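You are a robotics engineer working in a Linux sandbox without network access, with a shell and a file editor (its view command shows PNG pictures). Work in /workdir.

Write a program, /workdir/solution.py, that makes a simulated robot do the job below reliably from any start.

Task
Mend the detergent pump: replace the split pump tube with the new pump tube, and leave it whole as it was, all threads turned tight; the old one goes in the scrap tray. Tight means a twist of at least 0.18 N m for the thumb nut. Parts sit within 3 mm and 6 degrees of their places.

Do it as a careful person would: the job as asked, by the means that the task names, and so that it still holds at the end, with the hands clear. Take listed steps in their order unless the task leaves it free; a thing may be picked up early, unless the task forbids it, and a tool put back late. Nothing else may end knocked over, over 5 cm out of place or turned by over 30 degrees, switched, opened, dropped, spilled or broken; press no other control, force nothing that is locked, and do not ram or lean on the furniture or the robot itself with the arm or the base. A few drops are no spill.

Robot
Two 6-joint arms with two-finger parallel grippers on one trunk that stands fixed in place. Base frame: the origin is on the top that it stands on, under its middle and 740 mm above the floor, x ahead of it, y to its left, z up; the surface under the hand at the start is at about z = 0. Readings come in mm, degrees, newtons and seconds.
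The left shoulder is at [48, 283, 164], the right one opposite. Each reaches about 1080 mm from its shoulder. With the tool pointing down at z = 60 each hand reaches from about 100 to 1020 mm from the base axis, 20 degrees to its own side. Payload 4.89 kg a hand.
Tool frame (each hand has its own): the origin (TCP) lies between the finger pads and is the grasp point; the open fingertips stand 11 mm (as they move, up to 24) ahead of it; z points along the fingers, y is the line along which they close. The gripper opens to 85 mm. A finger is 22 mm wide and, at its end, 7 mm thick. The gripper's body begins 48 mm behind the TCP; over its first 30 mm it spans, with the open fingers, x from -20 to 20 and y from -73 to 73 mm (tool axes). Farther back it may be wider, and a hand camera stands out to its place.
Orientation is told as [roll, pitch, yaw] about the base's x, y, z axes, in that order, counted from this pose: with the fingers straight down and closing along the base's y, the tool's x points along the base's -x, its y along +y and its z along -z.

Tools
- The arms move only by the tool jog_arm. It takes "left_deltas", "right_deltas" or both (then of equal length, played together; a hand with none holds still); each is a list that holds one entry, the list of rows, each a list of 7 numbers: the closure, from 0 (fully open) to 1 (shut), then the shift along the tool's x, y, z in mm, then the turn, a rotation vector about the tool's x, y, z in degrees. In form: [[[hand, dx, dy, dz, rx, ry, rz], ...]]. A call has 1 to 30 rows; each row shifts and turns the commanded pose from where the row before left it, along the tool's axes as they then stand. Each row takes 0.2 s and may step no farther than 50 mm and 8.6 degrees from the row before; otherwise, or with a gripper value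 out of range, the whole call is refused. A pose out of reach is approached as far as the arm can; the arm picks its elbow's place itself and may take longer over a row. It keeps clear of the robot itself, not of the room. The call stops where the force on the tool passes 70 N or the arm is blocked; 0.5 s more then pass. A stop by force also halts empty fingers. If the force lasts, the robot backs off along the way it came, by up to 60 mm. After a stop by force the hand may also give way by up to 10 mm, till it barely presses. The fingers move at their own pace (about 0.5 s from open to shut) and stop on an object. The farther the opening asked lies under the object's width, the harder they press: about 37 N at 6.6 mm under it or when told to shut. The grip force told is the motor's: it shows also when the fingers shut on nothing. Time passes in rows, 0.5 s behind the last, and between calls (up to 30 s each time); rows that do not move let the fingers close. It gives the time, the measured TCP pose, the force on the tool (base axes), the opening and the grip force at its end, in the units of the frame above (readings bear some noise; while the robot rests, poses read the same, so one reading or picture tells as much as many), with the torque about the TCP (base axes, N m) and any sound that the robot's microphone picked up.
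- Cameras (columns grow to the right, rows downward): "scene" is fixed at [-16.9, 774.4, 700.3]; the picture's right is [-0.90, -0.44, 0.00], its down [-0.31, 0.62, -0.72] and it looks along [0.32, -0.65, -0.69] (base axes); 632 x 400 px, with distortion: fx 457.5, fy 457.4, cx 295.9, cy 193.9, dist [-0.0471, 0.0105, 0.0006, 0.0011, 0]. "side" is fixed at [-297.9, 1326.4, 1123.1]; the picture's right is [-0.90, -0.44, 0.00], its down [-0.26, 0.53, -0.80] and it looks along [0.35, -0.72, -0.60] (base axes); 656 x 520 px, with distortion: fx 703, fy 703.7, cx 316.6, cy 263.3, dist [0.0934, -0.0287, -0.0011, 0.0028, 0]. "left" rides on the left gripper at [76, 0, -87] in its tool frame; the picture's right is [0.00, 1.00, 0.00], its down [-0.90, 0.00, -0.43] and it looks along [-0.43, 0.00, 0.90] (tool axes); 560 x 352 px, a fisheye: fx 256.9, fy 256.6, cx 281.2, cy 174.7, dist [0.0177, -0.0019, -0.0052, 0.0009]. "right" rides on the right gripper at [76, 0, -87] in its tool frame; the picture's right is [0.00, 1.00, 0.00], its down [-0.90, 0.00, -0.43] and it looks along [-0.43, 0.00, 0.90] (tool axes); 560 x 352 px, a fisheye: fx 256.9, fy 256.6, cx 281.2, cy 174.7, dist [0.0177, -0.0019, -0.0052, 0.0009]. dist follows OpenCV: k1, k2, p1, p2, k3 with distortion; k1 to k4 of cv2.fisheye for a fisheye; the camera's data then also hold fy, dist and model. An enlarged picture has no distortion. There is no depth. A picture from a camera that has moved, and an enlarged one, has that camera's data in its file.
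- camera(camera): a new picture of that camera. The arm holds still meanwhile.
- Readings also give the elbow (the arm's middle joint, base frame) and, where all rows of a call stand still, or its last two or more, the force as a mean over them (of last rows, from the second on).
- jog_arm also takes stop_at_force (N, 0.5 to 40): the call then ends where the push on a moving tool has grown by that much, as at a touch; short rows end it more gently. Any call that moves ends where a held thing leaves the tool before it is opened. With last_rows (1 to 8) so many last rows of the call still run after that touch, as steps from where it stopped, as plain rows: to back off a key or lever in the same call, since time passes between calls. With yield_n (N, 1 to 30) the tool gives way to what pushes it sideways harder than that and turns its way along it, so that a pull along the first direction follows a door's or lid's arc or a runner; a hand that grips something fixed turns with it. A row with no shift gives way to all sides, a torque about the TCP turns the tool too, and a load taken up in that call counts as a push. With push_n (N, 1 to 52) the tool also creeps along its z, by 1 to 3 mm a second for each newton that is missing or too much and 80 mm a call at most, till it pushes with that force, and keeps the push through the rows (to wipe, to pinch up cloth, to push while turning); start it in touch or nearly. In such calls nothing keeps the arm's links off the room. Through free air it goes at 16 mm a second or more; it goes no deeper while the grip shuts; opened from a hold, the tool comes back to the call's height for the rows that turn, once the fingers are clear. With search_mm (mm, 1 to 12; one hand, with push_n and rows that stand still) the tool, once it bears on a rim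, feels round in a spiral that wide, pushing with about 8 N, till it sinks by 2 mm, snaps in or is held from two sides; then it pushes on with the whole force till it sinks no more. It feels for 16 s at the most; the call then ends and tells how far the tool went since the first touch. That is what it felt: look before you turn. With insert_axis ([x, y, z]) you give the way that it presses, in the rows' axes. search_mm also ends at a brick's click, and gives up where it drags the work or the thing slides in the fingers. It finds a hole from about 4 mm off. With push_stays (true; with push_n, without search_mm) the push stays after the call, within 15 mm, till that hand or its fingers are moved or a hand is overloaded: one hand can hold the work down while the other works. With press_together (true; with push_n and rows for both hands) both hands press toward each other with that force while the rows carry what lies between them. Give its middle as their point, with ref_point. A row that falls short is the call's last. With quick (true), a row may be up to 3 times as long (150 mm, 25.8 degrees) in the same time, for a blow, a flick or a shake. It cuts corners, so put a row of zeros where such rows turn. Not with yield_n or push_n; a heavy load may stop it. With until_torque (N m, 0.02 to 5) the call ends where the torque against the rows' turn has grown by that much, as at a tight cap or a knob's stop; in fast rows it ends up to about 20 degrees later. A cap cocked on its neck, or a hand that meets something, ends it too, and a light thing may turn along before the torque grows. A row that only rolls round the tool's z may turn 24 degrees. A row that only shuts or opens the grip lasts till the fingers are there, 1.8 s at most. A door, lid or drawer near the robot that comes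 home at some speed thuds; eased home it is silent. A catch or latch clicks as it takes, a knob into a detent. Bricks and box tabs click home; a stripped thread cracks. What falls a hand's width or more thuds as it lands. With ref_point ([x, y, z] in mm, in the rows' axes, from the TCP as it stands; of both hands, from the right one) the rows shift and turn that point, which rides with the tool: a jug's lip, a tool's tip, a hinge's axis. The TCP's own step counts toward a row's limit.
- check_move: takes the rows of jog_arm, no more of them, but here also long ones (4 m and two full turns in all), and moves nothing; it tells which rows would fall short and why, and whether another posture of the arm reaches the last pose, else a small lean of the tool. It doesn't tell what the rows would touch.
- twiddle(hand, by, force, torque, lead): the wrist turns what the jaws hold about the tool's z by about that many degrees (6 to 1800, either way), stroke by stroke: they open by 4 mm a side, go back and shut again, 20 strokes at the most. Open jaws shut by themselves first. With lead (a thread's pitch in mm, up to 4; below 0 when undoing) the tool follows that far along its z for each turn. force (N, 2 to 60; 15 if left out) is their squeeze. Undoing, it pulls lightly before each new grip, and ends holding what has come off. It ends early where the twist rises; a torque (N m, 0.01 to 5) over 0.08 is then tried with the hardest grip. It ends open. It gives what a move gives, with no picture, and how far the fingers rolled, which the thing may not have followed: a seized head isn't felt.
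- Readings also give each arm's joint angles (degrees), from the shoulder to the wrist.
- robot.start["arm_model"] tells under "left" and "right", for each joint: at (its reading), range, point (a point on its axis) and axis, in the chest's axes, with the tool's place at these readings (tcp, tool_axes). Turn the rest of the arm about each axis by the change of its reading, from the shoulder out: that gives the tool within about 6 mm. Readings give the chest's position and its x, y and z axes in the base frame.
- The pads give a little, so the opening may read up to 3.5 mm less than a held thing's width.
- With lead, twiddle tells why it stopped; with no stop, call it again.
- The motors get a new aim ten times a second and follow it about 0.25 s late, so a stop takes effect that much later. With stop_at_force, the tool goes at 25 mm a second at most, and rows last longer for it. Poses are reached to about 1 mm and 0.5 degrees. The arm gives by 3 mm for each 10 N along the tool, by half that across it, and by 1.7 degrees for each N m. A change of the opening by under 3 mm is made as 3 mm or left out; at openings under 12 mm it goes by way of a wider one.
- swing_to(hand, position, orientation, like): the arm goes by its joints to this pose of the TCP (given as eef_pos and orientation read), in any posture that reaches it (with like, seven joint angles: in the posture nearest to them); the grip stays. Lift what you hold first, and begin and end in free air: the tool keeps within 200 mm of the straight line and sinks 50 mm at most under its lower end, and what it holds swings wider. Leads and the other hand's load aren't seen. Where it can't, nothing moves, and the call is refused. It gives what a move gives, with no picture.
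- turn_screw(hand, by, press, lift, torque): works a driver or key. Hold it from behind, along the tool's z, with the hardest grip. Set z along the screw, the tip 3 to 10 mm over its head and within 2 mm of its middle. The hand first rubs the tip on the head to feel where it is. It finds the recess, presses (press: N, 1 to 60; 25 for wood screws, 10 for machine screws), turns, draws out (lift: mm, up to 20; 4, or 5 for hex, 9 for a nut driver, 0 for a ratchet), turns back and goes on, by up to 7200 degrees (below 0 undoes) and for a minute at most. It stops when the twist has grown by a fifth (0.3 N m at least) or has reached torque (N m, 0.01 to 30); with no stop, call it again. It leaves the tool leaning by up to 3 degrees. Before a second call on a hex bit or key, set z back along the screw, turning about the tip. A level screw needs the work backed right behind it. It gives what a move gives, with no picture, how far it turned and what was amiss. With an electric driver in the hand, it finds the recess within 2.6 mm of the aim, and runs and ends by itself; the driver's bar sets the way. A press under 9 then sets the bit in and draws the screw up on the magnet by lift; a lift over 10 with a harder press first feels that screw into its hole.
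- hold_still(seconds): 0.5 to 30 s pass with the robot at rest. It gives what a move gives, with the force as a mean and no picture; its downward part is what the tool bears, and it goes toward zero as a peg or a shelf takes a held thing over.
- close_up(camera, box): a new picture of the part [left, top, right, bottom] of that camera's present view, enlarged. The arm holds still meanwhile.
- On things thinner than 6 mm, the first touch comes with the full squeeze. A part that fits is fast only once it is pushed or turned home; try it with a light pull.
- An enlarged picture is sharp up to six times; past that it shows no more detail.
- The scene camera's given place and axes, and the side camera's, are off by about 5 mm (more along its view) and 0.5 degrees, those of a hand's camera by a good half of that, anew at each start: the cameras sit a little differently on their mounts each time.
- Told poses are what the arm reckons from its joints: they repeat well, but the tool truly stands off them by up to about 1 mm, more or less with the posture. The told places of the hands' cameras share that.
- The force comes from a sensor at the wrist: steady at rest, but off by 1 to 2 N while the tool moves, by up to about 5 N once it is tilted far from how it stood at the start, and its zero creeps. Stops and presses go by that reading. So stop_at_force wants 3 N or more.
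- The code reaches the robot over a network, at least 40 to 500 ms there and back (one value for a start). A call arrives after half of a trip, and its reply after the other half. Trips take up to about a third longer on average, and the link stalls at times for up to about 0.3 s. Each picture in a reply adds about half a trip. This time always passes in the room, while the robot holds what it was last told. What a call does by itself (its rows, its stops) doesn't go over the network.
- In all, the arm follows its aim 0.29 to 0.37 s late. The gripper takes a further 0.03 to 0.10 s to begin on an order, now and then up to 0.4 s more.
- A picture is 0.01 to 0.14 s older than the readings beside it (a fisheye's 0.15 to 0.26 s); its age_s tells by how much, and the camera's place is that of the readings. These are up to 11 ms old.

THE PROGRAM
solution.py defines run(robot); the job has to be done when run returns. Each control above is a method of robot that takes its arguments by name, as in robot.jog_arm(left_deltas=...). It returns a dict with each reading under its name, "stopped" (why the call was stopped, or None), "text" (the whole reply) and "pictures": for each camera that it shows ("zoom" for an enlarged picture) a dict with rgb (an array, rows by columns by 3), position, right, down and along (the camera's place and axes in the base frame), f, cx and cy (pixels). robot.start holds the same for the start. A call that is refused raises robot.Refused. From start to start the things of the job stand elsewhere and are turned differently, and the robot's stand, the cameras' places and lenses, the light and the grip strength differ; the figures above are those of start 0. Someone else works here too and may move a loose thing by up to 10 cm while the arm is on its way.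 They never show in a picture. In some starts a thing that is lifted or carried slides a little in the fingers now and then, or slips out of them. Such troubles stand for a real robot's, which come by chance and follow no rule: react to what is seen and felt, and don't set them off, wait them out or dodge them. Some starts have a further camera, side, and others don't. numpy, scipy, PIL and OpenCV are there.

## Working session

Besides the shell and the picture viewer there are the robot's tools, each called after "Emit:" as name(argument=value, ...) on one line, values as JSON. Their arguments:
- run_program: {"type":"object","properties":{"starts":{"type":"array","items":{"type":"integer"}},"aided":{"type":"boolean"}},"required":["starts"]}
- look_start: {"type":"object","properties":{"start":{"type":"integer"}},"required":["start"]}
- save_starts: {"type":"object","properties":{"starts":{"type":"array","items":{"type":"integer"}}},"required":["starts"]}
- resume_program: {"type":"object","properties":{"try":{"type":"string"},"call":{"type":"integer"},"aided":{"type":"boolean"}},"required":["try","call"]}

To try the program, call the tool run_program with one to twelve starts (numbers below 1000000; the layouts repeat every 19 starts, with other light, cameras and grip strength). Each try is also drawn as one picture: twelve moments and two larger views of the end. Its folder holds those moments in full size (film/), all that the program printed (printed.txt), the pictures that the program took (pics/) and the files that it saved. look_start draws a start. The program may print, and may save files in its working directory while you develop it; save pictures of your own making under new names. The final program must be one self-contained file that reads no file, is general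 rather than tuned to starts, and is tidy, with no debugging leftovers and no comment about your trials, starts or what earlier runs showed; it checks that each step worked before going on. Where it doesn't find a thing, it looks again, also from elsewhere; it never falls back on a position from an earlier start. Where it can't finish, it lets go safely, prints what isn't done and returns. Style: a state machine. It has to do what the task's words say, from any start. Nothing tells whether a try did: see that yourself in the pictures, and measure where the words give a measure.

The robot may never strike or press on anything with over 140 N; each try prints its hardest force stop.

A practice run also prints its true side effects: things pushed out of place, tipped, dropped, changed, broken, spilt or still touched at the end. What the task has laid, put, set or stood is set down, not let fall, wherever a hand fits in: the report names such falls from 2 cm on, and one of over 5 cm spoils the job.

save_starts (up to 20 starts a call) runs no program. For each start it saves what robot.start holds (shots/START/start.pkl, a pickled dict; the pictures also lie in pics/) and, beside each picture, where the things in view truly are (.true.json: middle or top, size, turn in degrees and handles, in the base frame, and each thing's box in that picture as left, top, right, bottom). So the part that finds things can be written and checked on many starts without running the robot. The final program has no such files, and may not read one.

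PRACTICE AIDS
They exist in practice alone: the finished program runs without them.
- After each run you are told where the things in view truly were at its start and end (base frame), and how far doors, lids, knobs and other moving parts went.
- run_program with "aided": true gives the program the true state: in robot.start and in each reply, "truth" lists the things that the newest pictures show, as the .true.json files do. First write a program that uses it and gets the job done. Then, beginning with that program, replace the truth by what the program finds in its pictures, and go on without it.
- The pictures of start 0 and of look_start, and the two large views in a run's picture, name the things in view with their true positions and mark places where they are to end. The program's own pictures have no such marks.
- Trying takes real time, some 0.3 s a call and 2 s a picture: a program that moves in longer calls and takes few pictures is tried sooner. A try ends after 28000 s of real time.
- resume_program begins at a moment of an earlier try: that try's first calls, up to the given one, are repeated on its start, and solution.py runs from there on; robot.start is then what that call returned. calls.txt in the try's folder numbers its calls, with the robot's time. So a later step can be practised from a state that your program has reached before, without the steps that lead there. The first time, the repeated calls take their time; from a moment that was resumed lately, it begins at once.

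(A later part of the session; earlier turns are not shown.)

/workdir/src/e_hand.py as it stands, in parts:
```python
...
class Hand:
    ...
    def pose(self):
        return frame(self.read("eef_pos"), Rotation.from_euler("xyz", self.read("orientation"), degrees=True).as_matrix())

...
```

Emit:
run_program(starts=[0,1,3,6,9,17], aided=true)

```text
start 0: the program ran to its end; ended at 103 s after 65 calls; force stops 0; side effects: none; picture: runs/009_start0/film.png
truly, at the start (base frame, mm): pump body middle [334.0, 22.0, 53.0], turned -40.0 degrees; new pump tube middle [286.0, 444.0, 22.0], turned 59.0 degrees; pump rotor middle [344.0, 34.0, 73.0], turned -40.0 degrees; pump cover middle [344.0, 34.0, 100.0], turned -40.0 degrees; thumb nut middle [304.0, 67.0, 103.0], turned -40.0 degrees; thumb nut middle [384.0, 0.0, 103.0], turned -40.0 degrees; split pump tube middle [329.0, 16.0, 74.0], turned -40.0 degrees; scrap top [326.0, -208.0, 4.0], turned -83.0 degrees; pump leaflet middle [599.0, 114.0, 133.0], turned -92.0 degrees; scrap tray middle [326.0, -208.0, 15.0], turned -83.0 degrees; spares board middle [329.0, 355.0, 4.0], turned -82.0 degrees
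truly, at the end (base frame, mm): pump body middle [334.0, 22.0, 53.0], turned -40.0 degrees; new pump tube middle [286.0, 444.0, 22.0], turned 59.0 degrees; pump rotor middle [344.0, 34.0, 73.0], turned -40.0 degrees; pump cover middle [344.0, 34.0, 100.0], turned -40.0 degrees; thumb nut middle [304.0, 67.0, 103.0], turned -40.0 degrees; thumb nut middle [384.0, 0.0, 103.0], turned -40.0 degrees; split pump tube middle [329.0, 16.0, 74.0], turned -40.0 degrees; scrap top [326.0, -208.0, 4.0], turned -83.0 degrees; scrap tray middle [326.0, -208.0, 15.0], turned -83.0 degrees; pump leaflet middle [599.0, 114.0, 133.0], turned -92.0 degrees; spares board middle [329.0, 355.0, 4.0], turned -82.0 degrees
get_bearings, first thumb nut: the pump is not to be seen
find, first thumb nut: the pump is not to be seen
find, first thumb nut: the pump is not to be seen
find, first thumb nut: the pump is not to be seen

start 1: the program ran to its end; ended at 1063 s after 270 calls; force stops 0; side effects: none; picture: runs/009_start1/film.png
truly, at the start (base frame, mm): pump body middle [340.0, 33.0, 53.0], turned -117.0 degrees; new pump tube middle [320.0, 354.0, 24.0], turned 104.0 degrees; pump rotor middle [354.0, 26.0, 73.0], turned -117.0 degrees; pump cover middle [354.0, 26.0, 100.0], turned -117.0 degrees; thumb nut middle [377.0, 72.0, 103.0], turned -117.0 degrees; thumb nut middle [330.0, -21.0, 103.0], turned -117.0 degrees; split pump tube middle [333.0, 37.0, 74.0], turned -117.0 degrees; scrap top [384.0, -215.0, 4.0], turned -75.0 degrees; pump leaflet middle [593.0, 177.0, 133.0], turned -84.0 degrees; scrap tray middle [384.0, -215.0, 15.0], turned -75.0 degrees; spares board middle [322.0, 329.0, 4.0], turned -81.0 degrees
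truly, at the end (base frame, mm): pump body middle [337.0, 33.0, 53.0], turned -116.0 degrees; new pump tube middle [328.0, 37.0, 74.0], turned -116.0 degrees; pump rotor middle [350.0, 27.0, 73.0], turned -116.0 degrees; pump cover middle [350.0, 27.0, 100.0], turned -116.0 degrees; thumb nut middle [373.0, 74.0, 103.0], turned -120.0 degrees; thumb nut middle [327.0, -20.0, 103.0], turned 164.0 degrees; split pump tube middle [376.0, -217.0, 20.0], turned -76.0 degrees; scrap top [384.0, -215.0, 4.0], turned -75.0 degrees; scrap tray middle [384.0, -215.0, 15.0], turned -75.0 degrees; pump leaflet middle [593.0, 177.0, 133.0], turned -84.0 degrees; spares board middle [322.0, 329.0, 4.0], turned -81.0 degrees

start 3: the program ran to its end; ended at 1124 s after 273 calls; force stops 0; side effects: none; picture: runs/009_start3/film.png
truly, at the start (base frame, mm): pump body middle [235.0, 147.0, 53.0], turned -139.0 degrees; new pump tube middle [324.0, 357.0, 24.0], turned 142.0 degrees; pump rotor middle [245.0, 136.0, 73.0], turned -139.0 degrees; pump cover middle [245.0, 136.0, 100.0], turned -139.0 degrees; thumb nut middle [284.0, 170.0, 103.0], turned -139.0 degrees; thumb nut middle [206.0, 102.0, 103.0], turned -139.0 degrees; split pump tube middle [230.0, 154.0, 74.0], turned -139.0 degrees; scrap top [322.0, -148.0, 4.0], turned -112.0 degrees; pump leaflet middle [574.0, 9.0, 133.0], turned -92.0 degrees; scrap tray middle [322.0, -148.0, 15.0], turned -112.0 degrees; spares board middle [320.0, 346.0, 4.0], turned -91.0 degrees
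truly, at the end (base frame, mm): pump body middle [224.0, 150.0, 53.0], turned -135.0 degrees; new pump tube middle [218.0, 156.0, 74.0], turned -135.0 degrees; pump rotor middle [234.0, 140.0, 73.0], turned -135.0 degrees; pump cover middle [234.0, 140.0, 100.0], turned -135.0 degrees; thumb nut middle [272.0, 177.0, 103.0], turned 108.0 degrees; thumb nut middle [198.0, 103.0, 103.0], turned 63.0 degrees; split pump tube middle [329.0, -149.0, 20.0], turned 68.0 degrees; scrap top [322.0, -148.0, 4.0], turned -112.0 degrees; spares board middle [320.0, 346.0, 4.0], turned -91.0 degrees; scrap tray middle [322.0, -148.0, 15.0], turned -112.0 degrees; pump leaflet middle [574.0, 9.0, 133.0], turned -92.0 degrees

start 6: the program ran to its end; ended at 89 s after 65 calls; force stops 0; side effects: none; picture: runs/009_start6/film.png
truly, at the start (base frame, mm): pump body middle [329.0, 114.0, 53.0], turned -100.0 degrees; new pump tube middle [211.0, 372.0, 24.0], turned -132.0 degrees; pump rotor middle [344.0, 112.0, 73.0], turned -100.0 degrees; pump cover middle [344.0, 112.0, 100.0], turned -100.0 degrees; thumb nut middle [353.0, 163.0, 103.0], turned -100.0 degrees; thumb nut middle [335.0, 60.0, 103.0], turned -100.0 degrees; split pump tube middle [321.0, 116.0, 74.0], turned -100.0 degrees; scrap top [299.0, -241.0, 4.0], turned -80.0 degrees; pump leaflet middle [527.0, 61.0, 133.0], turned -91.0 degrees; scrap tray middle [299.0, -241.0, 15.0], turned -80.0 degrees; spares board middle [273.0, 323.0, 4.0], turned -80.0 degrees
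truly, at the end (base frame, mm): pump body middle [329.0, 114.0, 53.0], turned -100.0 degrees; new pump tube middle [211.0, 372.0, 24.0], turned -132.0 degrees; pump rotor middle [344.0, 112.0, 73.0], turned -100.0 degrees; pump cover middle [344.0, 112.0, 100.0], turned -100.0 degrees; thumb nut middle [353.0, 163.0, 103.0], turned -100.0 degrees; thumb nut middle [335.0, 60.0, 103.0], turned -100.0 degrees; split pump tube middle [321.0, 116.0, 74.0], turned -100.0 degrees; scrap top [299.0, -241.0, 4.0], turned -80.0 degrees; pump leaflet middle [527.0, 61.0, 133.0], turned -91.0 degrees; spares board middle [273.0, 323.0, 4.0], turned -80.0 degrees; scrap tray middle [299.0, -241.0, 15.0], turned -80.0 degrees
get_bearings, first thumb nut: the pump is not to be seen
find, first thumb nut: the pump is not to be seen
find, first thumb nut: the pump is not to be seen
find, first thumb nut: the pump is not to be seen

start 9: the program ran to its end; ended at 1075 s after 287 calls; force stops 0; side effects: none; picture: runs/009_start9/film.png
truly, at the start (base frame, mm): pump body middle [261.0, 145.0, 53.0], turned -97.0 degrees; new pump tube middle [239.0, 437.0, 24.0], turned -42.0 degrees; pump rotor middle [276.0, 143.0, 73.0], turned -97.0 degrees; pump cover middle [276.0, 143.0, 100.0], turned -97.0 degrees; thumb nut middle [282.0, 195.0, 103.0], turned -97.0 degrees; thumb nut middle [270.0, 91.0, 103.0], turned -97.0 degrees; split pump tube middle [253.0, 146.0, 74.0], turned -97.0 degrees; scrap top [324.0, -144.0, 4.0], turned -81.0 degrees; spares board middle [322.0, 370.0, 4.0], turned -101.0 degrees; pump leaflet middle [597.0, 204.0, 133.0], turned -87.0 degrees; scrap tray middle [324.0, -144.0, 15.0], turned -81.0 degrees
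truly, at the end (base frame, mm): pump body middle [256.0, 146.0, 53.0], turned -95.0 degrees; new pump tube middle [248.0, 146.0, 74.0], turned -95.0 degrees; pump rotor middle [271.0, 144.0, 73.0], turned -95.0 degrees; pump cover middle [271.0, 143.0, 100.0], turned -95.0 degrees; thumb nut middle [276.0, 196.0, 103.0], turned 10.0 degrees; thumb nut middle [267.0, 92.0, 103.0], turned -129.0 degrees; split pump tube middle [315.0, -145.0, 20.0], turned -81.0 degrees; scrap top [324.0, -144.0, 4.0], turned -81.0 degrees; spares board middle [322.0, 370.0, 4.0], turned -101.0 degrees; scrap tray middle [324.0, -144.0, 15.0], turned -81.0 degrees; pump leaflet middle [597.0, 204.0, 133.0], turned -87.0 degrees

start 17: the program ran to its end; ended at 1065 s after 291 calls; force stops 0; side effects: none; picture: runs/009_start17/film.png
truly, at the start (base frame, mm): pump body middle [293.0, 140.0, 53.0], turned -107.0 degrees; new pump tube middle [329.0, 449.0, 22.0], turned -155.0 degrees; pump rotor middle [308.0, 135.0, 73.0], turned -107.0 degrees; pump cover middle [308.0, 135.0, 100.0], turned -107.0 degrees; thumb nut middle [323.0, 185.0, 103.0], turned -107.0 degrees; thumb nut middle [293.0, 86.0, 103.0], turned -107.0 degrees; split pump tube middle [285.0, 142.0, 74.0], turned -107.0 degrees; scrap top [339.0, -195.0, 4.0], turned -68.0 degrees; pump leaflet middle [597.0, 102.0, 133.0], turned -87.0 degrees; scrap tray middle [339.0, -195.0, 15.0], turned -68.0 degrees; spares board middle [326.0, 355.0, 4.0], turned -88.0 degrees
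truly, at the end (base frame, mm): pump body middle [290.0, 142.0, 53.0], turned -106.0 degrees; new pump tube middle [282.0, 144.0, 74.0], turned -106.0 degrees; pump rotor middle [305.0, 137.0, 73.0], turned 74.0 degrees; pump cover middle [304.0, 137.0, 100.0], turned -106.0 degrees; thumb nut middle [319.0, 187.0, 103.0], turned -126.0 degrees; thumb nut middle [290.0, 88.0, 103.0], turned -13.0 degrees; split pump tube middle [331.0, -197.0, 20.0], turned -68.0 degrees; scrap top [339.0, -195.0, 4.0], turned -68.0 degrees; pump leaflet middle [597.0, 102.0, 133.0], turned -87.0 degrees; spares board middle [326.0, 355.0, 4.0], turned -88.0 degrees; scrap tray middle [339.0, -195.0, 15.0], turned -68.0 degrees
take, rotor: it is not between the fingers
```

```bash
cd /workdir; grep -E 'FIT|PRINT' runs/009_start0/log.txt | head -12 | cut -c1-200; grep -E 'FIT|PRINT' runs/009_start6/log.txt | sed -n 10,12p | cut -c1-200; echo;  grep -E 'FIT|STATE|PRINT|twiddle|search' runs/009_start3/log.txt | sed -e 's/  */ /g' -e 's/moved \[[^]]*\]//' -e "s/{'hand'[^}]*}//" | cut -c1-260 | sed -n '12,200p'
```

```text
 FIT pump body STANDING [4, 6, 8] q 0.53 [343.1  27.1   0.  -41.3  -0.    0. ] moved [ 0.5 -3.4  0.   0.7 -0.   0. ] ERR [-0.5 -6.4 -0.5 -1.3] tilt 0
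 FIT pump body STANDING [4, 6, 8] q 0.43 [323.    4.5   0.  139.6   0.   -0. ] moved [-0.5  3.5  0.   1.6 -0.   0. ] ERR [-20.6 -29.   -0.5 179.6] tilt 0
 FIT pump body STANDING [4, 6, 8] q 0.26 [307.1  39.7   0.   50.5  -0.    0. ] moved [ 1.  -1.9  0.  -3.5 -0.   0. ] ERR [-36.6   6.2  -0.5  90.5] tilt 0
 FIT scrap tray STANDING [4, 6, 8] q 0.91 [ 325.1 -215.     0.    96.4   -0.    -0. ] moved [-2.8 -2.3  0.   0.4  0.   0. ] ERR [ -0.9  -7.    0.  179.4] tilt 0
 FIT scrap tray STANDING [4, 6, 8] q 0.44 [ 342.9 -193.7    0.     6.7   -0.    -0. ] moved [-4.4  1.8  0.   0.7 -0.  -0. ] ERR [16.9 14.3  0.  89.7] tilt 0
 FIT scrap tray STANDING [4, 6, 8] q 0.40 [ 302.8 -197.7    0.     6.1   -0.     0. ] moved [ 2.3 -5.5  0.   0.1 -0.   0. ] ERR [-23.2  10.3   0.   89.1] tilt 0
 FIT tube STANDING [4, 6, 8] q 0.57 [264.3 453.2   0.   60.    0.   -0. ] moved [ 0.2  0.9  0.  -0.  -0.  -0. ] ERR [-1.6 -2.9 -4.5  1. ] tilt 8
 FIT tube STANDING [4, 6, 8] q 0.26 [ 388.1 -195.5   -0.  -172.4   -0.    -0. ] moved [-0.3  3.1 -0.   1.6  0.   0. ] ERR [  44.  -229.5  -56.5 -132.4] tilt 1
 FIT tube STANDING [4, 6, 8] q 0.20 [ 284.5 -178.9    0.   -88.     0.     0. ] moved [ 3.5 -3.4  0.  -4.  -0.   0. ] ERR [ -59.6 -212.9  -56.5  -48. ] tilt 1
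 FIT pump body STANDING [11] q 0.34 [342.8  33.8   0.  -41.3  -0.    0. ] moved [-4.7  4.8  0.  -0.  -0.   0. ] ERR [-0.8  0.3 -0.5 -1.3] tilt 0
 FIT pump body STANDING [13, 15, 17] q 0.58 [342.8  27.6   0.  -41.   -0.    0. ] moved [-0.  -3.2  0.   1.  -0.   0. ] ERR [-0.8 -5.8 -0.5 -1. ] tilt 0
 FIT pump body STANDING [13, 15, 17] q 0.42 [322.8   5.2   0.  139.7   0.   -0. ] moved [ 1.7  1.3  0.   1.7 -0.  -0. ] ERR [-20.8 -28.3  -0.5 179.7] tilt 0
 FIT pump body STANDING [11] q 0.30 [344.5 117.6   0.  -99.6   0.    0. ] moved [-5.2  3.6  0.   0.   0.   0. ] ERR [ 0.8  6.2 -0.5  0.4] tilt 0
 FIT pump body STANDING [13, 15, 17] q 0.57 [340.3 113.2   0.  -99.7   0.    0. ] moved [-0.7  0.1  0.   2.3 -0.  -0. ] ERR [-3.5  1.8 -0.5  0.3] tilt 0
 FIT pump body STANDING [13, 15, 17] q 0.43 [310.4 119.3   0.   80.1   0.    0. ] moved [ 1.8 -0.   0.   2.1  0.   0. ] ERR [ -33.4    7.9   -0.5 -179.9] tilt 0

 FIT pump body STANDING [11] q 0.49 [ 249. 137.6 0. -139.4 0. 0. ]  ERR [ 4.1 1.9 -0.5 -0.4] tilt 0
 FIT pump body STANDING [14, 17, 20] q 0.79 [ 245.4 136.6 0. -139.3 0. 0. ]  ERR [ 0.6 1. -0.5 -0.3] tilt 0
STATE find first thumb nut real 51
 FIT pump body STANDING [24] q 0.92 [ 245.3 137.2 0. -139.3 0. 0. ]  ERR [ 0.5 1.5 -0.5 -0.3] tilt 0
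STATE take first thumb nut real 55
STATE unscrew first thumb nut real 66
 #30 twiddle  t 118.7 [204.5, 102.4, 122.9] [-0.3, 0.4, 110.8] F [0.3, 0.0, 0.7] M [-0.01, 0.05, 0.0] w 40.5 0.1 J6 153.8 {'head pan, tilt': [-2.7, 60.9], 'fingers rolled': -850.0, 'strokes': 6}
 #31 twiddle  t 194.8 [203.5, 103.0, 125.5] [-0.6, -0.4, 111.1] F [0.1, 0.2, 0.4] M [-0.03, 0.02, -0.01] w 39.9 0.0 J6 154.7 {'head pan, tilt': [-2.7, 60.9], 'fingers rolled': -900.0, 'strokes': 6}
 #32 twiddle  t 240.5 [203.5, 102.4, 131.8] [0.0, -0.6, 111.1] F [-0.1, -0.1, -0.3] M [0.0, -0.02, 0.0] w 25.5 41.9 J6 154.3 STOP it has come off its thread and is still held {'head pan, tilt': [-2.7, 60.9], 'fingers rolled': -540.0, 'strokes': 4}
STATE lift first thumb nut real 317
STATE set_aside first thumb nut real 320
 FIT thumb nut HELD [40] q 0.95 [340.8 42.8 119. 134.9 -0.2 0.1]  ERR [ 0.8 -0.2 1. -12.1] tilt 1
STATE advance first thumb nut real 348
STATE find second thumb nut real 348
 FIT pump body STANDING [48] q 0.84 [ 243.3 136.8 0. -140.5 0. 0. ]  ERR [ 0.6 1.3 -0.5 -0.5] tilt 0
STATE take second thumb nut real 356
STATE unscrew second thumb nut real 365
 #54 twiddle  t 342.0 [283.2, 170.1, 122.5] [-0.5, -0.2, 129.2] F [0.1, -0.2, 0.4] M [0.03, 0.03, -0.02] w 40.5 0.0 J6 154.3 {'head pan, tilt': [-2.7, 60.9], 'fingers rolled': -870.0, 'strokes': 6}
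 #55 twiddle  t 415.9 [283.8, 170.3, 125.0] [0.5, -0.4, 128.9] F [0.0, -0.3, 0.3] M [0.04, 0.01, -0.01] w 39.6 0.0 J6 153.3 {'head pan, tilt': [-2.7, 60.9], 'fingers rolled': -900.0, 'strokes': 6}
 #56 twiddle  t 460.6 [283.3, 171.2, 131.7] [0.1, -0.2, 128.6] F [0.2, -0.2, 0.0] M [0.03, 0.03, -0.01] w 25.5 41.9 J6 153.1 STOP it has come off its thread and is still held {'head pan, tilt': [-2.7, 60.9], 'fingers rolled': -540.0, 'strokes': 4}
STATE lift second thumb nut real 644
STATE set_aside second thumb nut real 646
 FIT thumb nut HELD [64] q 1.00 [370.4 211.8 120.1 135.1 -0.3 0.4]  ERR [ 0.4 -0.2 0.1 -10.9] tilt 1
STATE advance second thumb nut real 671
STATE find cover real 671
 FIT pump body STANDING [72] q 0.86 [ 243.6 137.9 0. -139.6 0. 0. ]  ERR [-0.2 1.2 -0.5 -0.6] tilt 0
STATE take cover real 678
STATE lift cover real 686
STATE set_aside cover real 688
 FIT pump cover HELD [83] q 0.85 [ 163.3 -32.6 114.2 -149.9 0.4 0.6]  ERR [1.3 0.4 0.2 0.1] tilt 0
STATE advance cover real 706
STATE find rotor real 706
 FIT pump body STANDING [91] q 0.92 [ 244. 138. 0. -139.6 0. 0. ]  ERR [ 0.1 1.3 -0.5 -0.6] tilt 0
STATE take rotor real 714
STATE lift rotor real 722
STATE set_aside rotor real 725
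 FIT pump rotor HELD [102] q 0.72 [388.3 95.8 102.8 -90. -0.1 0.4]  ERR [ 1.3 0.8 -0.7 -0. ] tilt 0
STATE advance rotor real 745
STATE find split tube real 745
 FIT pump body STANDING [110] q 0.93 [ 243.8 137.8 0. -139.6 0. 0. ]  ERR [-0. 1.2 -0.5 -0.6] tilt 0
STATE take split tube real 753
STATE lift split tube real 762
STATE discard split tube real 765
 FIT scrap tray STANDING [119] q 1.00 [ 322.9 -147.1 -0. 67.6 0. 0. ]  ERR [ 0.9 0.9 -0. 179.6] tilt 0
 FIT tube HELD [121] q 0.85 [ 302. -204.7 110.5 127. -0.5 0.2]  ERR [ 0.6 -0.3 -1. -1. ] tilt 1
 FIT tube STANDING [128] q 0.79 [ 308. -139.4 4. 68.1 0. -0. ]  ERR [0.8 0.8 1.5 0.1] tilt 1
STATE advance split tube real 795
STATE find new tube real 795
 FIT tube ANYHOW [132, 135] q 0.92 [309.2 339.8 6.4 141.5 1.2 -0.7]  ERR [-0.3 1.4 -0.1 -0.5] tilt 1
STATE take new tube real 807
STATE lift new tube real 815
STATE insert new tube real 819
 FIT pump body STANDING [144] q 0.84 [ 243.9 138. 0. -139.6 0. 0. ]  ERR [ 0.1 1.3 -0.5 -0.6] tilt 0
 FIT tube HELD [146] q 0.82 [226.8 86.8 152.3 146.7 -1.3 1.4]  ERR [ 0.6 0.6 -0.2 -0.3] tilt 1
STATE check_seat new tube real 848
 FIT pump body STANDING [155] q 0.91 [ 244.1 138. 0. -139.6 0. 0. ]  ERR [ 0.3 1.3 -0.5 -0.6] tilt 0
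 FIT tube SEATED [155] q 0.62 [ 244.4 137.6 55.6 -139.6 0.8 0.8]  ERR [-0.1 1.4 -0.9 -0.6] tilt 1
STATE advance new tube real 855
STATE find rotor real 855
 FIT pump rotor STANDING [159] q 0.89 [386.2 94.9 -0. -90.1 0. 0. ]  ERR [ 0.2 0.9 -0.5 -0.1] tilt 0
STATE take rotor real 861
STATE lift rotor real 871
STATE insert rotor real 874
 FIT pump body STANDING [168] q 0.92 [ 243.8 138. 0. -139.6 0. 0. ]  ERR [-0. 1.3 -0.5 -0.6] tilt 0
 FIT pump rotor HELD [170] q 0.73 [ 259.4 135.1 156.2 -122.3 -0.2 -0.2]  ERR [ 1.4 0.1 -0.3 -0.3] tilt 0
 #174 jog_arm {'push_n': 8, 'search_mm': 4} t 661.5 [243.1, 137.0, 99.3] [0.3, 0.6, -50.1] F [0.7, -0.5, 1.4] M [-0.01, 0.07, 0.0] w 18.0 41.6 J6 -16.2 STOP stopped in row 5 (left hand): it sank and bears again, or is held from two sides; the commanded pose is
STATE check_seat rotor real 908
 FIT pump body STANDING [181] q 0.93 [ 243.8 138. 0. -139.6 0. 0. ]  ERR [-0. 1.3 -0.5 -0.6] tilt 0
 FIT pump rotor SEATED [181] q 0.85 [ 243.1 138. 58.5 -139.7 -0.1 0.2]  ERR [ 0.1 1. -0. 0.3] tilt 0
STATE advance rotor real 914
STATE find cover real 914
 FIT pump cover STANDING [185] q 0.98 [ 162.1 -32.7 0. -149.9 -0. 0. ]  ERR [0.1 1.3 0. 0.1] tilt 0
STATE take cover real 921
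STATE lift cover real 930
STATE insert cover real 932
 FIT pump body STANDING [194] q 0.89 [ 243.8 137.8 0. -139.6 0. 0. ]  ERR [-0. 1.1 -0.5 -0.6] tilt 0
 FIT pump cover HELD [196] q 0.79 [ 257.9 134.7 166.9 -120.2 -0. 0.8]  ERR [ 0.9 0.7 -0.1 -0.2] tilt 0
STATE check_seat cover real 958
 FIT pump body STANDING [205] q 0.86 [ 243.9 137.7 0. -139.6 0. 0. ]  ERR [ 0.1 1.1 -0.5 -0.6] tilt 0
 FIT pump cover SEATED [205] q 0.94 [ 242.5 137.9 89.2 -139.7 0.1 0.4]  ERR [ 0.5 0.9 0.2 -0.7] tilt 0
STATE advance cover real 964
STATE find first thumb nut real 964
 FIT thumb nut STANDING [209] q 1.00 [339.6 43.3 0. 134.9 -0. -0. ]  ERR [ 0.6 1.3 0. -12.1] tilt 0
STATE take first thumb nut real 970
STATE lift first thumb nut real 979
STATE insert first thumb nut real 981
 FIT pump body STANDING [218] q 0.85 [ 243.7 138. 0. -139.6 0. 0. ]  ERR [-0.2 1.3 -0.5 -0.6] tilt 0
 FIT thumb nut HELD [220] q 0.99 [258.2 134.8 172.5 87. -1. 0. ]  ERR [ 1.2 0.8 0.5 -12. ] tilt 1
 #224 jog_arm {'push_n': 8, 'search_mm': 4} t 740.7 [200.6, 101.3, 125.5] [0.8, 0.4, -43.1] F [-3.3, -6.0, 0.8] M [-0.15, 0.26, 0.0] w 26.7 42.0 J6 1.0 STOP stopped in row 5 (left hand): it sank and bears again, or is held from two sides; the commanded pose is
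STATE tighten first thumb nut real 1030
 FIT pump body STANDING [230] q 0.80 [ 236.8 139.6 0. -134.1 0. 0. ]  ERR [ 0. 1.1 -0.5 -0.1] tilt 0
 #233 twiddle  t 816.3 [199.3, 101.8, 123.0] [0.1, 0.5, 166.7] F [-0.3, -1.1, 0.5] M [0.15, -0.05, -0.01] w 39.9 0.0 J6 -149.5 {'head pan, tilt': [-2.7, 60.9], 'fingers rolled': 1050.0, 'strokes': 7}
 #234 twiddle  t 878.3 [197.9, 102.0, 119.7] [-0.1, -0.1, 166.8] F [-0.5, -0.1, 0.7] M [0.0, -0.08, -0.01] w 38.7 0.1 J6 -149.4 {'head pan, tilt': [-2.7, 60.9], 'fingers rolled': 900.0, 'strokes': 6}
 #235 twiddle  t 915.6 [197.2, 102.2, 119.0] [0.1, -0.3, -43.7] F [-0.5, -1.4, 0.5] M [0.18, -0.07, -0.01] w 38.7 0.1 J6 0.2 STOP the twist at the wrist rose to the torque asked for {'head pan, tilt': [-2.7, 60.9], 'fingers rolled': 260.0, 'strokes': 4}
STATE check_seat first thumb nut real 1362
 FIT pump body STANDING [240] q 0.82 [ 233.9 139.7 0. -135.3 0. 0. ]  ERR [ 0.3 1.3 -0.5 -0.3] tilt 0
 FIT thumb nut SEATED [240] q 0.98 [ 197.2 102.9 93.8 -135.3 -0.1 -0.1]  ERR [ 0.2 0.9 -0.2 161.7] tilt 0
STATE advance first thumb nut real 1369
STATE find second thumb nut real 1369
 FIT thumb nut STANDING [244] q 1.00 [369.7 214.4 0. 135.1 -0. 0. ]  ERR [ -0.3 1.4 0. -10.9] tilt 0
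STATE take second thumb nut real 1376
STATE lift second thumb nut real 1386
STATE insert second thumb nut real 1389
 FIT pump body STANDING [253] q 0.87 [ 234.1 139.7 0. -135.3 0. 0. ]  ERR [ 0.5 1.3 -0.5 -0.3] tilt 0
 FIT thumb nut HELD [255] q 1.00 [248. 134.4 173.1 117. -0.4 -0.4]  ERR [ 1. 0.4 1.1 -0. ] tilt 0
STATE tighten second thumb nut real 1415
 FIT pump body STANDING [263] q 0.92 [ 233.9 139.9 0. -135.2 0. 0. ]  ERR [ 0.3 0.5 -0.5 -0.2] tilt 0
 #266 twiddle  t 1023.8 [271.7, 175.7, 124.4] [-0.1, -0.1, -174.5] F [-0.9, -0.7, 0.3] M [0.07, -0.13, 0.01] w 39.6 0.1 J6 -149.9 {'head pan, tilt': [-2.7, 60.9], 'fingers rolled': 1050.0, 'strokes': 7}
 #267 twiddle  t 1085.6 [271.6, 176.5, 122.6] [-0.8, -0.3, -174.3] F [-0.5, -0.1, 0.7] M [0.01, -0.09, -0.02] w 38.7 0.1 J6 -149.3 {'head pan, tilt': [-2.7, 60.9], 'fingers rolled': 900.0, 'strokes': 6}
 #268 twiddle  t 1118.6 [271.6, 176.6, 122.1] [0.5, 1.2, -35.3] F [-0.6, -0.7, 0.1] M [0.09, -0.12, -0.01] w 38.7 0.0 J6 -10.3 STOP the twist at the wrist rose to the torque asked for {'head pan, tilt': [-2.7, 60.9], 'fingers rolled': 202.0, 'strokes': 4}
STATE check_seat second thumb nut real 1750
 FIT pump body STANDING [273] q 0.86 [ 235. 140.8 0. -135.2 0. 0. ]  ERR [ 0.4 1.4 -0.5 -0.2] tilt 0
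 FIT thumb nut SEATED [273] q 0.96 [ 272.2 177.4 93.8 -135.2 0.1 -0.1]  ERR [ 0.2 0.4 -0.2 116.8] tilt 0
STATE advance second thumb nut real 1757
```

```bash
cd /workdir && cat > lg.sh <<'E'
sed -e 's/  */ /g' -e "s/'head pan, tilt': \[[^]]*\],\? \?//" -e 's/{}//' -e 's/jog_arm //' -e "s/'stop_at_force': /saf/" -e 's/stopped in row \([0-9]*\) (left hand)/r\1/' -e 's/, /,/g' -e 's/; the commanded pose.*//' 
E
awk '/STATE insert/{f=1} /STATE (check|tigh)/{f=0} f' runs/009_start3/log.txt | grep -vE 'close_up|FIT pump body' | sh lg.sh | cut -c1-230; echo; for s in 1 9 17; do echo == $s;  awk '/STATE insert/{f=1} /STATE (check|tigh)/{f=0} f' runs/009_start$s/log.txt | grep -E 'STATE|stop_at|search' | sh lg.sh | cut -c1-200; done; grep '#174' runs/009_start3/log.txt
```

```text
STATE insert new tube real 819
 #142 t 608.9 [257.2,133.6,197.9] [0.0,0.3,-32.8] F [0.2,-0.2,-0.2] M [0.02,0.04,0.0] w 12.0 41.7 J6 0.0 
 FIT tube HELD [146] q 0.82 [226.8 86.8 152.3 146.7 -1.3 1.4] moved [-0.6 -0.2 -0.1 -0.5 2. -0.1] ERR [ 0.6 0.6 -0.2 -0.3] tilt 1
 #147 t 614.4 [208.4,179.1,150.1] [2.0,-0.5,41.0] F [0.5,-0.5,0.8] M [0.05,0.08,0.01] w 12.0 41.7 J6 72.2 
 #148 t 616.4 [208.4,179.1,140.2] [1.7,-0.1,41.2] F [0.4,-0.3,0.3] M [0.03,0.06,0.0] w 12.0 41.6 J6 71.9 
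 #149 {saf5} t 621.4 [208.6,178.7,103.5] [1.7,-0.1,40.7] F [0.7,0.0,0.3] M [0.01,0.07,-0.01] w 12.0 42.0 J6 71.5 STOP r20: the force on the tool changed by as much as was asked
 #150 t 622.8 [208.6,178.7,103.5] [1.7,-0.1,40.7] F [0.6,-0.1,0.1] M [-0.01,0.11,-0.01] w 25.5 0.0 J6 71.5 
 #151 t 624.6 [208.6,178.5,133.6] [2.0,0.2,40.7] F [0.5,-0.9,0.1] M [0.11,0.08,-0.01] w 25.5 0.0 J6 71.3 
STATE insert rotor real 874
 #166 t 648.9 [257.5,135.0,198.2] [0.1,0.0,-32.7] F [0.8,-0.5,0.1] M [0.07,0.12,0.0] w 18.0 41.7 J6 -0.1 
 FIT pump rotor HELD [170] q 0.73 [ 259.4 135.1 156.2 -122.3 -0.2 -0.2] moved [-1. 1. -0.4 0.1 0.2 -0.2] ERR [ 1.4 0.1 -0.3 -0.3] tilt 0
 #171 t 653.1 [242.6,137.5,133.1] [0.1,0.0,-49.7] F [0.4,-0.6,0.4] M [0.06,0.07,0.0] w 18.0 41.3 J6 -15.9 
 #172 t 655.1 [241.8,138.6,123.0] [0.5,0.3,-50.2] F [0.3,0.2,0.5] M [-0.05,0.05,0.01] w 18.0 41.4 J6 -16.2 
 #173 {saf5} t 658.2 [242.4,137.4,107.6] [0.1,0.3,-50.1] F [2.6,-2.3,0.2] M [0.06,0.05,0.01] w 18.0 41.5 J6 -16.3 STOP r11: the force on the tool changed by as much as was asked
 #174 {'push_n': 8,'search_mm': 4} t 661.5 [243.1,137.0,99.3] [0.3,0.6,-50.1] F [0.7,-0.5,1.4] M [-0.01,0.07,0.0] w 18.0 41.6 J6 -16.2 STOP r5: it sank and bears again,or is held from two sides
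 #175 {saf5} t 663.0 [243.1,136.9,99.3] [0.2,0.6,-50.1] F [0.3,-0.4,1.4] M [0.02,0.08,0.0] w 18.0 41.4 J6 -16.2 STOP r2: the force on the tool changed by as much as was asked
 #176 t 664.4 [243.1,136.9,99.3] [0.3,0.6,-50.1] F [0.2,-0.4,0.8] M [0.04,0.04,0.0] w 32.4 0.1 J6 -16.2 
 #177 t 666.4 [243.0,137.2,129.5] [0.3,0.6,-50.1] F [0.3,-0.3,-0.2] M [0.04,0.06,-0.01] w 32.4 0.0 J6 -16.2 
STATE insert cover real 932
 #192 t 689.1 [256.4,134.9,197.8] [0.0,0.2,-32.6] F [-0.6,-0.4,-0.6] M [0.03,-0.09,-0.02] w 20.1 41.4 J6 0.1 
 FIT pump cover HELD [196] q 0.79 [ 257.9 134.7 166.9 -120.2 -0. 0.8] moved [-0.6 1. -0.7 2.4 -0.8 -0.5] ERR [ 0.9 0.7 -0.1 -0.2] tilt 0
 #197 t 693.5 [242.6,138.5,150.2] [0.5,-0.6,-51.7] F [0.1,-0.5,0.3] M [0.07,0.01,-0.01] w 20.1 42.0 J6 -17.9 
 #198 t 695.4 [242.8,138.4,140.2] [0.5,-0.6,-52.2] F [-0.2,-0.2,0.2] M [0.02,-0.02,-0.01] w 20.1 42.1 J6 -18.4 
 #199 {saf5} t 699.0 [241.5,138.3,120.0] [0.3,-0.5,-52.1] F [0.4,-0.8,1.1] M [0.11,0.02,0.0] w 20.1 41.5 J6 -18.4 STOP r12: the force on the tool changed by as much as was asked
 #200 t 700.4 [241.5,138.3,119.9] [0.3,-0.5,-52.1] F [0.0,-0.8,1.0] M [0.11,-0.01,0.0] w 34.8 0.1 J6 -18.4 
 #201 t 702.2 [241.5,138.5,150.4] [0.3,-0.5,-52.1] F [0.1,0.0,0.5] M [-0.01,0.01,-0.01] w 34.8 0.0 J6 -18.4 
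STATE insert first thumb nut real 981
 #216 t 725.7 [257.2,134.6,197.9] [0.0,-0.2,-32.7] F [0.1,-0.4,-0.5] M [0.04,-0.01,-0.01] w 26.7 42.3 J6 -0.1 
 FIT thumb nut HELD [220] q 0.99 [258.2 134.8 172.5 87. -1. 0. ] moved [ 0.6 -0.6 0.8 0. 0.1 0.8] ERR [ 1.2 0.8 0.5 -12. ] tilt 1
 #221 t 729.7 [202.6,103.1,144.5] [1.0,0.2,-42.6] F [0.1,0.2,1.3] M [-0.05,0.02,0.0] w 26.7 41.9 J6 1.2 
 #222 t 731.7 [202.9,104.2,134.3] [0.7,0.6,-43.1] F [0.0,-0.3,0.6] M [0.03,0.0,0.0] w 26.7 41.8 J6 0.3 
 #223 {saf5} t 733.7 [203.7,103.7,129.3] [0.7,0.3,-42.9] F [1.7,-1.9,-0.4] M [-0.04,-0.02,0.0] w 26.7 42.3 J6 0.5 STOP r5: the force on the tool changed by as much as was asked
 #224 {'push_n': 8,'search_mm': 4} t 740.7 [200.6,101.3,125.5] [0.8,0.4,-43.1] F [-3.3,-6.0,0.8] M [-0.15,0.26,0.0] w 26.7 42.0 J6 1.0 STOP r5: it sank and bears again,or is held from two sides
 #225 {saf5} t 742.0 [200.7,101.3,125.4] [0.9,0.3,-43.1] F [-0.4,-4.9,0.3] M [0.03,0.03,-0.04] w 26.7 41.7 J6 1.1 STOP r2: the force on the tool changed by as much as was asked
 #226 t 743.9 [200.7,101.2,125.4] [1.0,0.3,-43.2] F [0.6,0.0,0.7] M [-0.01,0.09,-0.01] w 40.5 0.1 J6 1.2 
 #227 t 745.6 [201.6,102.6,155.6] [1.0,0.3,-43.2] F [-0.3,-0.4,0.3] M [0.03,-0.03,-0.02] w 40.5 0.1 J6 0.9 
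STATE insert second thumb nut real 1389
 #251 t 939.9 [246.8,134.1,198.1] [-0.1,-0.2,-33.3] F [-0.2,-0.6,0.5] M [0.08,-0.01,-0.01] w 26.4 41.7 J6 0.4 
 FIT thumb nut HELD [255] q 1.00 [248. 134.4 173.1 117. -0.4 -0.4] moved [-0.5 -1.3 1. -0. -0. 0.3] ERR [ 1. 0.4 1.1 -0. ] tilt 0
 #256 t 943.9 [269.9,176.6,144.5] [0.1,0.5,-24.6] F [-0.5,-0.8,1.0] M [0.11,-0.08,0.0] w 26.4 41.7 J6 0.0 
 #257 t 945.9 [269.9,175.3,133.8] [0.1,0.5,-24.6] F [-0.6,-0.4,0.6] M [0.05,-0.08,0.0] w 26.4 42.2 J6 0.2 
 #258 {saf5} t 947.9 [270.6,176.0,125.7] [0.2,0.5,-24.6] F [0.4,-0.6,1.2] M [0.12,-0.05,0.0] w 26.4 41.7 J6 0.2 STOP r6: the force on the tool changed by as much as was asked
 #259 t 949.3 [270.6,176.1,125.7] [-0.3,0.3,-24.6] F [-0.3,-0.7,1.0] M [0.09,-0.06,-0.01] w 39.9 0.0 J6 -0.3 
 #260 t 951.1 [270.4,176.0,156.0] [-0.3,0.3,-24.6] F [-0.8,-0.9,-0.6] M [0.13,-0.09,-0.03] w 39.9 0.0 J6 -0.2 

== 1
STATE insert new tube real 803
 #148 {saf5} t 588.2 [302.6,51.2,115.5] [-0.3,-0.9,-116.6] F [1.4,2.8,-0.4] M [0.04,-0.07,0.0] w 12.0 30.3 J6 -78.1 STOP r17: the force on the tool changed by as much as was asked
 #149 {'push_n': 8,'search_mm': 4} t 598.8 [300.9,50.4,108.0] [0.6,-1.1,-116.5] F [-0.6,0.7,0.9] M [-0.12,0.01,-0.01] w 12.0 30.8 J6 -77.8 STOP r5: it sank and bears again,or is held from two sides
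 #150 {saf5} t 600.1 [301.4,50.5,108.0] [0.6,-1.1,-116.4] F [-0.2,0.6,1.2] M [-0.14,0.02,0.0] w 12.0 30.4 J6 -77.8 STOP r3: the force on the tool changed by as much as was asked
STATE insert rotor real 870
 #174 {saf5} t 630.2 [351.7,25.7,100.2] [0.0,0.3,-25.9] F [-0.1,0.2,1.2] M [-0.07,-0.1,0.02] w 18.1 30.6 J6 11.7 STOP r13: the force on the tool changed by as much as was asked
STATE insert cover real 914
 #198 {saf5} t 659.0 [351.7,26.5,119.6] [0.0,-0.3,-25.9] F [0.0,0.3,1.7] M [-0.07,0.09,0.01] w 19.9 30.4 J6 11.7 STOP r12: the force on the tool changed by as much as was asked
STATE insert first thumb nut real 955
 #222 {saf5} t 686.3 [328.3,-21.4,125.9] [0.1,0.3,-43.6] F [-0.6,0.5,1.1] M [-0.08,-0.04,-0.01] w 26.8 30.9 J6 0.1 STOP r6: the force on the tool changed by as much as was asked
STATE insert second thumb nut real 1315
 #255 {saf5} t 885.0 [373.7,70.9,126.2] [0.0,0.2,-31.9] F [-0.2,0.7,0.9] M [-0.08,-0.07,-0.01] w 25.6 30.7 J6 -0.4 STOP r7: the force on the tool changed by as much as was asked
== 9
STATE insert new tube real 817
 #167 {saf5} t 615.1 [217.6,150.6,103.3] [-0.6,0.0,-95.7] F [0.5,0.0,-0.1] M [-0.02,0.11,0.04] w 11.9 32.8 J6 -61.7 STOP r21: the force on the tool changed by as much as was asked
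STATE insert rotor real 866
 #191 {saf5} t 647.1 [272.5,145.5,99.7] [-0.3,-0.5,-50.6] F [0.3,-0.9,-0.5] M [0.12,0.06,0.03] w 18.0 32.8 J6 -21.4 STOP r13: the force on the tool changed by as much as was asked
STATE insert cover real 913
 #215 {saf5} t 680.5 [272.2,143.6,120.2] [0.2,-0.4,-5.3] F [0.3,0.1,0.0] M [-0.02,0.06,0.06] w 20.0 33.4 J6 24.8 STOP r12: the force on the tool changed by as much as was asked
STATE insert first thumb nut real 959
 #239 {saf5} t 711.0 [267.6,93.0,125.5] [-0.5,0.4,-37.2] F [1.0,-0.4,-0.5] M [0.06,0.13,0.06] w 25.5 32.6 J6 -0.1 STOP r7: the force on the tool changed by as much as was asked
STATE insert second thumb nut real 1337
 #272 {saf5} t 905.6 [278.2,193.8,125.8] [0.1,0.4,-20.9] F [0.5,0.5,0.4] M [0.0,0.05,0.03] w 26.7 33.4 J6 0.0 STOP r6: the force on the tool changed by as much as was asked
== 17
STATE insert new tube real 712
 #148 {saf5} t 572.1 [252.2,150.2,102.2] [1.3,-0.5,74.1] F [-0.1,0.6,1.1] M [-0.11,-0.15,0.0] w 12.0 44.2 J6 104.8 STOP r20: the force on the tool changed by as much as was asked
STATE insert rotor real 793
 #195 {saf5} t 637.9 [306.7,137.0,100.4] [-0.4,0.0,-107.0] F [-0.2,0.2,1.3] M [-0.05,-0.01,0.02] w 18.0 44.0 J6 -79.0 STOP r14: the force on the tool changed by as much as was asked
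STATE insert cover real 835
 #219 {saf5} t 668.8 [306.5,137.0,119.4] [0.0,-0.5,-19.0] F [-0.1,-0.3,0.9] M [0.03,0.0,0.02] w 20.0 43.5 J6 9.1 STOP r12: the force on the tool changed by as much as was asked
STATE insert first thumb nut real 879
 #243 {saf5} t 698.6 [291.4,86.3,126.0] [-0.3,0.2,-35.8] F [-0.3,0.0,1.0] M [0.01,-0.06,0.03] w 26.8 43.4 J6 0.0 STOP r7: the force on the tool changed by as much as was asked
STATE insert second thumb nut real 1206
 #276 {saf5} t 889.7 [320.9,184.3,126.3] [0.3,0.2,-20.0] F [-0.2,0.5,1.2] M [-0.05,0.0,-0.04] w 26.8 43.9 J6 -0.2 STOP r6: the force on the tool changed by as much as was asked
  #174 jog_arm {'push_n': 8, 'search_mm': 4} t 661.5 [243.1, 137.0, 99.3] [0.3, 0.6, -50.1] F [0.7, -0.5, 1.4] M [-0.01, 0.07, 0.0] w 18.0 41.6 J6 -16.2 STOP stopped in row 5 (left hand): it sank and bears again, or is held from two sides; the commanded pose is now the measured one {'the left tool went since the first touch': [0.3, -0.6, -7.6], 'head pan, tilt': [-2.7, 60.9]}
```

```bash
cd /workdir && grep -n -B9 -A22 PRINT runs/009_start17/log.txt | sh lg.sh | cut -c1-200; for s in 1 9 17; do grep HELD runs/009_start$s/log.txt | sh lg.sh | sed 's/q \([0-9.]*\) \[[^]]*\]/q \1/' | cut -c1-200; done
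```

```text
188- #155 t 581.4 [315.2,125.8,198.2] [0.1,0.2,-28.6] F [-0.9,0.6,0.0] M [-0.11,-0.13,-0.01] w 84.8 0.1 J6 0.3 
189- #156 t 583.5 [327.8,-26.2,155.5] [0.3,0.0,-44.3] F [-0.6,0.1,0.1] M [-0.03,-0.07,-0.01] w 84.8 0.0 J6 -0.1 
190- #158 close_up {'camera': 'left','box': [232,87,329,184]}
191- FIT pump rotor STANDING [158] q 0.82 [ 322.2 -20.2 -0. -134.9 0. 0. ] moved [ 0.2 -0.4 -0. 0.1 -0. 0. ] ERR [ 0.2 -1.2 -0.5 0.1] tilt 0
192-STATE take rotor real 749
193- #160 t 586.0 [322.8,-20.6,76.5] [-0.5,0.0,-45.0] F [-0.7,0.1,0.5] M [-0.02,-0.09,0.01] w 34.4 0.1 J6 -1.2 
194- #161 t 587.4 [321.6,-20.1,63.3] [0.1,0.1,-45.0] F [-0.5,0.0,0.4] M [0.0,-0.06,0.0] w 34.4 0.0 J6 -0.8 
195- #162 {saf6} t 589.3 [322.7,-20.6,41.6] [0.1,0.1,-45.0] F [-0.6,-0.1,0.3] M [0.01,-0.09,0.0] w 34.4 0.1 J6 -0.9 
196- #163 t 590.6 [322.7,-20.6,41.6] [0.1,0.1,-44.5] F [-0.2,-0.2,0.1] M [0.03,-0.01,-0.01] w 0.0 35.5 J6 -0.4 
197:PRINT take,rotor: it is not between the fingers
198-STATE recover rotor real 755
199- #164 t 591.7 [322.7,-20.6,41.6] [0.1,0.1,-44.5] F [-0.2,-0.1,0.3] M [0.02,-0.03,-0.01] w 10.0 0.1 J6 -0.4 
200- #165 {saf10} t 593.6 [322.4,-20.2,71.9] [0.1,0.1,-44.5] F [-0.7,-0.2,-0.8] M [0.03,-0.09,-0.03] w 10.0 0.1 J6 -0.4 
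201-STATE find rotor real 757
202- #166 t 595.0 [322.4,-20.2,71.7] [0.1,0.1,-44.5] F [-0.5,-0.3,-0.6] M [0.04,-0.07,-0.02] w 85.2 0.1 J6 -0.4 
203- #167 t 596.9 [329.0,-27.0,155.1] [0.1,-0.1,-44.5] F [-0.6,0.6,0.5] M [-0.11,-0.08,-0.02] w 85.2 0.0 J6 -0.4 
204- #169 close_up {'camera': 'left','box': [232,84,329,182]}
205- FIT pump rotor STANDING [169] q 0.00 [ 324.1 -18.3 -0. -133.9 0. 0. ] moved [-2.7 0. 0. 1. 0. -0. ] ERR [-49.9 19.7 -0.5 -9.9] tilt 0
206- #170 t 601.2 [397.3,401.3,318.6] [-0.3,22.0,0.3] F [-0.6,-1.0,-0.8] M [0.11,-0.08,-0.09] w 85.2 0.1 J6 -14.5 
207- #171 camera {'camera': 'left'}
208- #172 t 604.1 [399.8,139.0,319.9] [0.0,21.9,0.2] F [-0.4,-0.2,-0.6] M [0.0,-0.04,-0.03] w 85.2 0.0 J6 16.9 
209- #173 camera {'camera': 'left'}
210- #174 t 607.0 [398.7,-120.0,319.5] [0.0,21.9,-0.3] F [-0.1,0.1,-1.0] M [-0.04,0.02,-0.03] w 85.2 0.1 J6 37.9 
211- #175 camera {'camera': 'left'}
212- FIT pump rotor STANDING [171,173,175] q 0.81 [371.4 -39. -0. 55.6 0. 0. ] moved [ 0.2 1.4 -0. 1.6 0. 0. ] ERR [ -2.6 -1. -0.5 179.6] tilt 0
213- FIT pump rotor STANDING [171,173,175] q 0.28 [ 236.8 -190.9 -0. 20.4 0. 0. ] moved [-0.9 -0.6 -0. 2.4 0. 0. ] ERR [-137.2 -152.9 -0.5 144.4] tilt 0
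214- FIT pump rotor STANDING [171,173,175] q 0.28 [ 324.1 -281. -0. 21.8 -0. -0. ] moved [ 1. -1.6 -0. -2.2 -0. -0. ] ERR [ -49.9 -243. -0.5 145.8] tilt 0
215- #176 t 611.2 [373.4,-46.9,155.6] [-0.1,0.1,-76.7] F [0.1,-0.4,0.4] M [0.05,0.02,0.0] w 85.2 0.0 J6 -34.4 
216- #178 close_up {'camera': 'left','box': [235,88,329,182]}
217- #179 t 614.5 [381.1,-40.5,154.5] [-0.1,0.2,-7.2] F [0.1,0.1,0.5] M [-0.04,0.01,-0.02] w 85.2 0.1 J6 34.0 
218- #181 close_up {'camera': 'left','box': [233,86,328,182]}
219- FIT pump rotor ANYHOW [178,181] q 0.86 [373. -38.5 0.3 55.6 0.4 0.7] moved [ 1.4 -1. 0.3 -0.1 0.8 0. ] ERR [ -1. -0.5 -0.2 179.6] tilt 0
 FIT thumb nut HELD [40] q 1.00 moved [ 0.3 -0.1 0.3 0. 0.3 0.2] ERR [ 0.4 -1.2 0.1 11.1] tilt 1
 FIT thumb nut HELD [63] q 0.99 moved [ 0.8 0.5 -0.4 -0. 0.3 0.1] ERR [ 0.4 -0.5 0.6 10.8] tilt 1
 FIT pump cover HELD [82] q 0.89 moved [ 0.6 0.6 0. -0.2 -0.6 0.1] ERR [ 0.2 -1.5 -0.2 -0.1] tilt 0
 FIT pump rotor HELD [101] q 0.68 moved [ 0.6 0.9 -0.6 -0.1 -0.1 0.2] ERR [ 1.3 -1.4 -0.2 -0. ] tilt 0
 FIT tube HELD [120] q 0.86 moved [-0.5 -0. -2.9 0.7 1.1 -0.9] ERR [ 0.4 -1.1 0.1 0.5] tilt 1
 FIT tube HELD [145] q 0.94 moved [-0.4 -0.5 -6.6 -0.5 0.3 1.1] ERR [-0.3 -0.5 1.1 -0.2] tilt 0
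 FIT pump rotor HELD [171] q 0.76 moved [ 0.5 1.2 -0.8 0.1 0.4 0. ] ERR [ 0.8 -1.4 -0.6 -0.2] tilt 0
 FIT pump cover HELD [195] q 0.83 moved [ 0.7 0.7 -0. -0.2 -0.5 0.1] ERR [ 0.3 -0.6 0.5 -0. ] tilt 0
 FIT thumb nut HELD [219] q 0.99 moved [-0.4 0.7 0.7 0. 0.2 0.3] ERR [ 0.4 -1.1 1. 11.2] tilt 0
 FIT thumb nut HELD [252] q 1.00 moved [ 0.6 -0. 0.6 -0. 0.4 0.2] ERR [-0. -1. -0. 12.2] tilt 0
 FIT thumb nut HELD [39] q 1.00 moved [-0.3 0.6 0.7 -0. 0.2 -0.1] ERR [ 0.4 -0.5 -0. 10.3] tilt 1
 FIT thumb nut HELD [62] q 0.96 moved [ 0.9 0.1 0.6 -0. 0.4 0.1] ERR [ 0.9 0. 0.1 11.2] tilt 2
 FIT pump cover HELD [81] q 0.90 moved [ 0.6 0.1 -0.2 -0.1 -0.5 0.2] ERR [ 0.4 -0.6 -0.6 0. ] tilt 0
 FIT pump rotor HELD [100] q 0.74 moved [ 0.1 0.4 -0.3 0.1 -0.2 0.4] ERR [ 0.8 -0.3 -0.1 0.2] tilt 0
 FIT tube HELD [119] q 0.91 moved [-0.1 0.4 0.1 0.4 0.5 -0.4] ERR [ 1.2 -0.1 -0.6 0.6] tilt 0
 FIT tube HELD [145] q 0.97 moved [-0.5 0.6 -0.5 0.1 0.9 -0.2] ERR [0.7 0.1 0.9 0.2] tilt 0
 FIT tube HELD [164] q 0.97 moved [ 0.4 -0. -1.7 0.6 0.3 0.1] ERR [0.4 0.3 0.1 0.5] tilt 0
 FIT pump rotor HELD [188] q 0.77 moved [ 0.6 0.5 -0.4 0. -0.1 0.3] ERR [ 1. -0.4 -0.3 0.7] tilt 0
 FIT pump cover HELD [212] q 0.87 moved [-0.2 1.3 -0.1 0.1 -0.4 -0.2] ERR [ 0.1 -0.2 0.2 0.1] tilt 1
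 FIT thumb nut HELD [236] q 0.98 moved [ 0.3 0.8 0.2 -0. 0.3 0. ] ERR [ 0.6 -0.2 0.6 11.3] tilt 1
 FIT thumb nut HELD [269] q 0.99 moved [ 0.3 -0.4 0.7 -0. -0.2 -0.2] ERR [-0.2 0.3 1. 12.1] tilt 0
 FIT thumb nut HELD [39] q 1.00 moved [ 0.5 0. 0.4 -0. 0.2 0.2] ERR [ 0.5 -0.1 0.5 11.3] tilt 1
 FIT thumb nut HELD [63] q 1.00 moved [ 0.8 0.5 0.1 -0. 0.3 0.4] ERR [-0.4 -0.7 1. -3.8] tilt 1
 FIT pump cover HELD [82] q 0.82 moved [ 1. 1.1 -0.3 6.7 -0.5 -0.1] ERR [-0.6 -1. -0.3 -0.3] tilt 0
 FIT pump rotor HELD [101] q 0.63 moved [ 0.6 1.8 -0.4 -0. 0.2 0.3] ERR [ 0.6 -1.7 -0.8 0. ] tilt 0
 FIT tube HELD [120] q 0.90 moved [ 0.4 -0.6 -0.2 0.3 0.5 -0.3] ERR [ 1.4 -1.3 -0.8 0. ] tilt 1
 FIT tube HELD [145] q 0.91 moved [-0.8 1.4 -0.6 -0.6 1.4 -0.6] ERR [-0.2 -1.5 0.2 -0.7] tilt 1
 FIT pump rotor HELD [192] q 0.76 moved [ 1.7 -0.8 -0.6 -0.1 0.6 -0.2] ERR [ -0.1 -0.7 -0.2 179.6] tilt 0
 FIT pump cover HELD [216] q 0.83 moved [ 0.5 0.1 -0.6 2.4 -0.6 0.4] ERR [-0.1 -1. -0.2 -0.2] tilt 0
 FIT thumb nut HELD [240] q 0.99 moved [-0.7 -0.3 0.4 -0. -0.2 -0.4] ERR [-0.1 -0.8 0.9 12.1] tilt 0
 FIT thumb nut HELD [273] q 1.00 moved [ 0.6 0.3 0.7 -0. 0.3 0.1] ERR [ 0.4 -1. 0.3 -3.9] tilt 1
```

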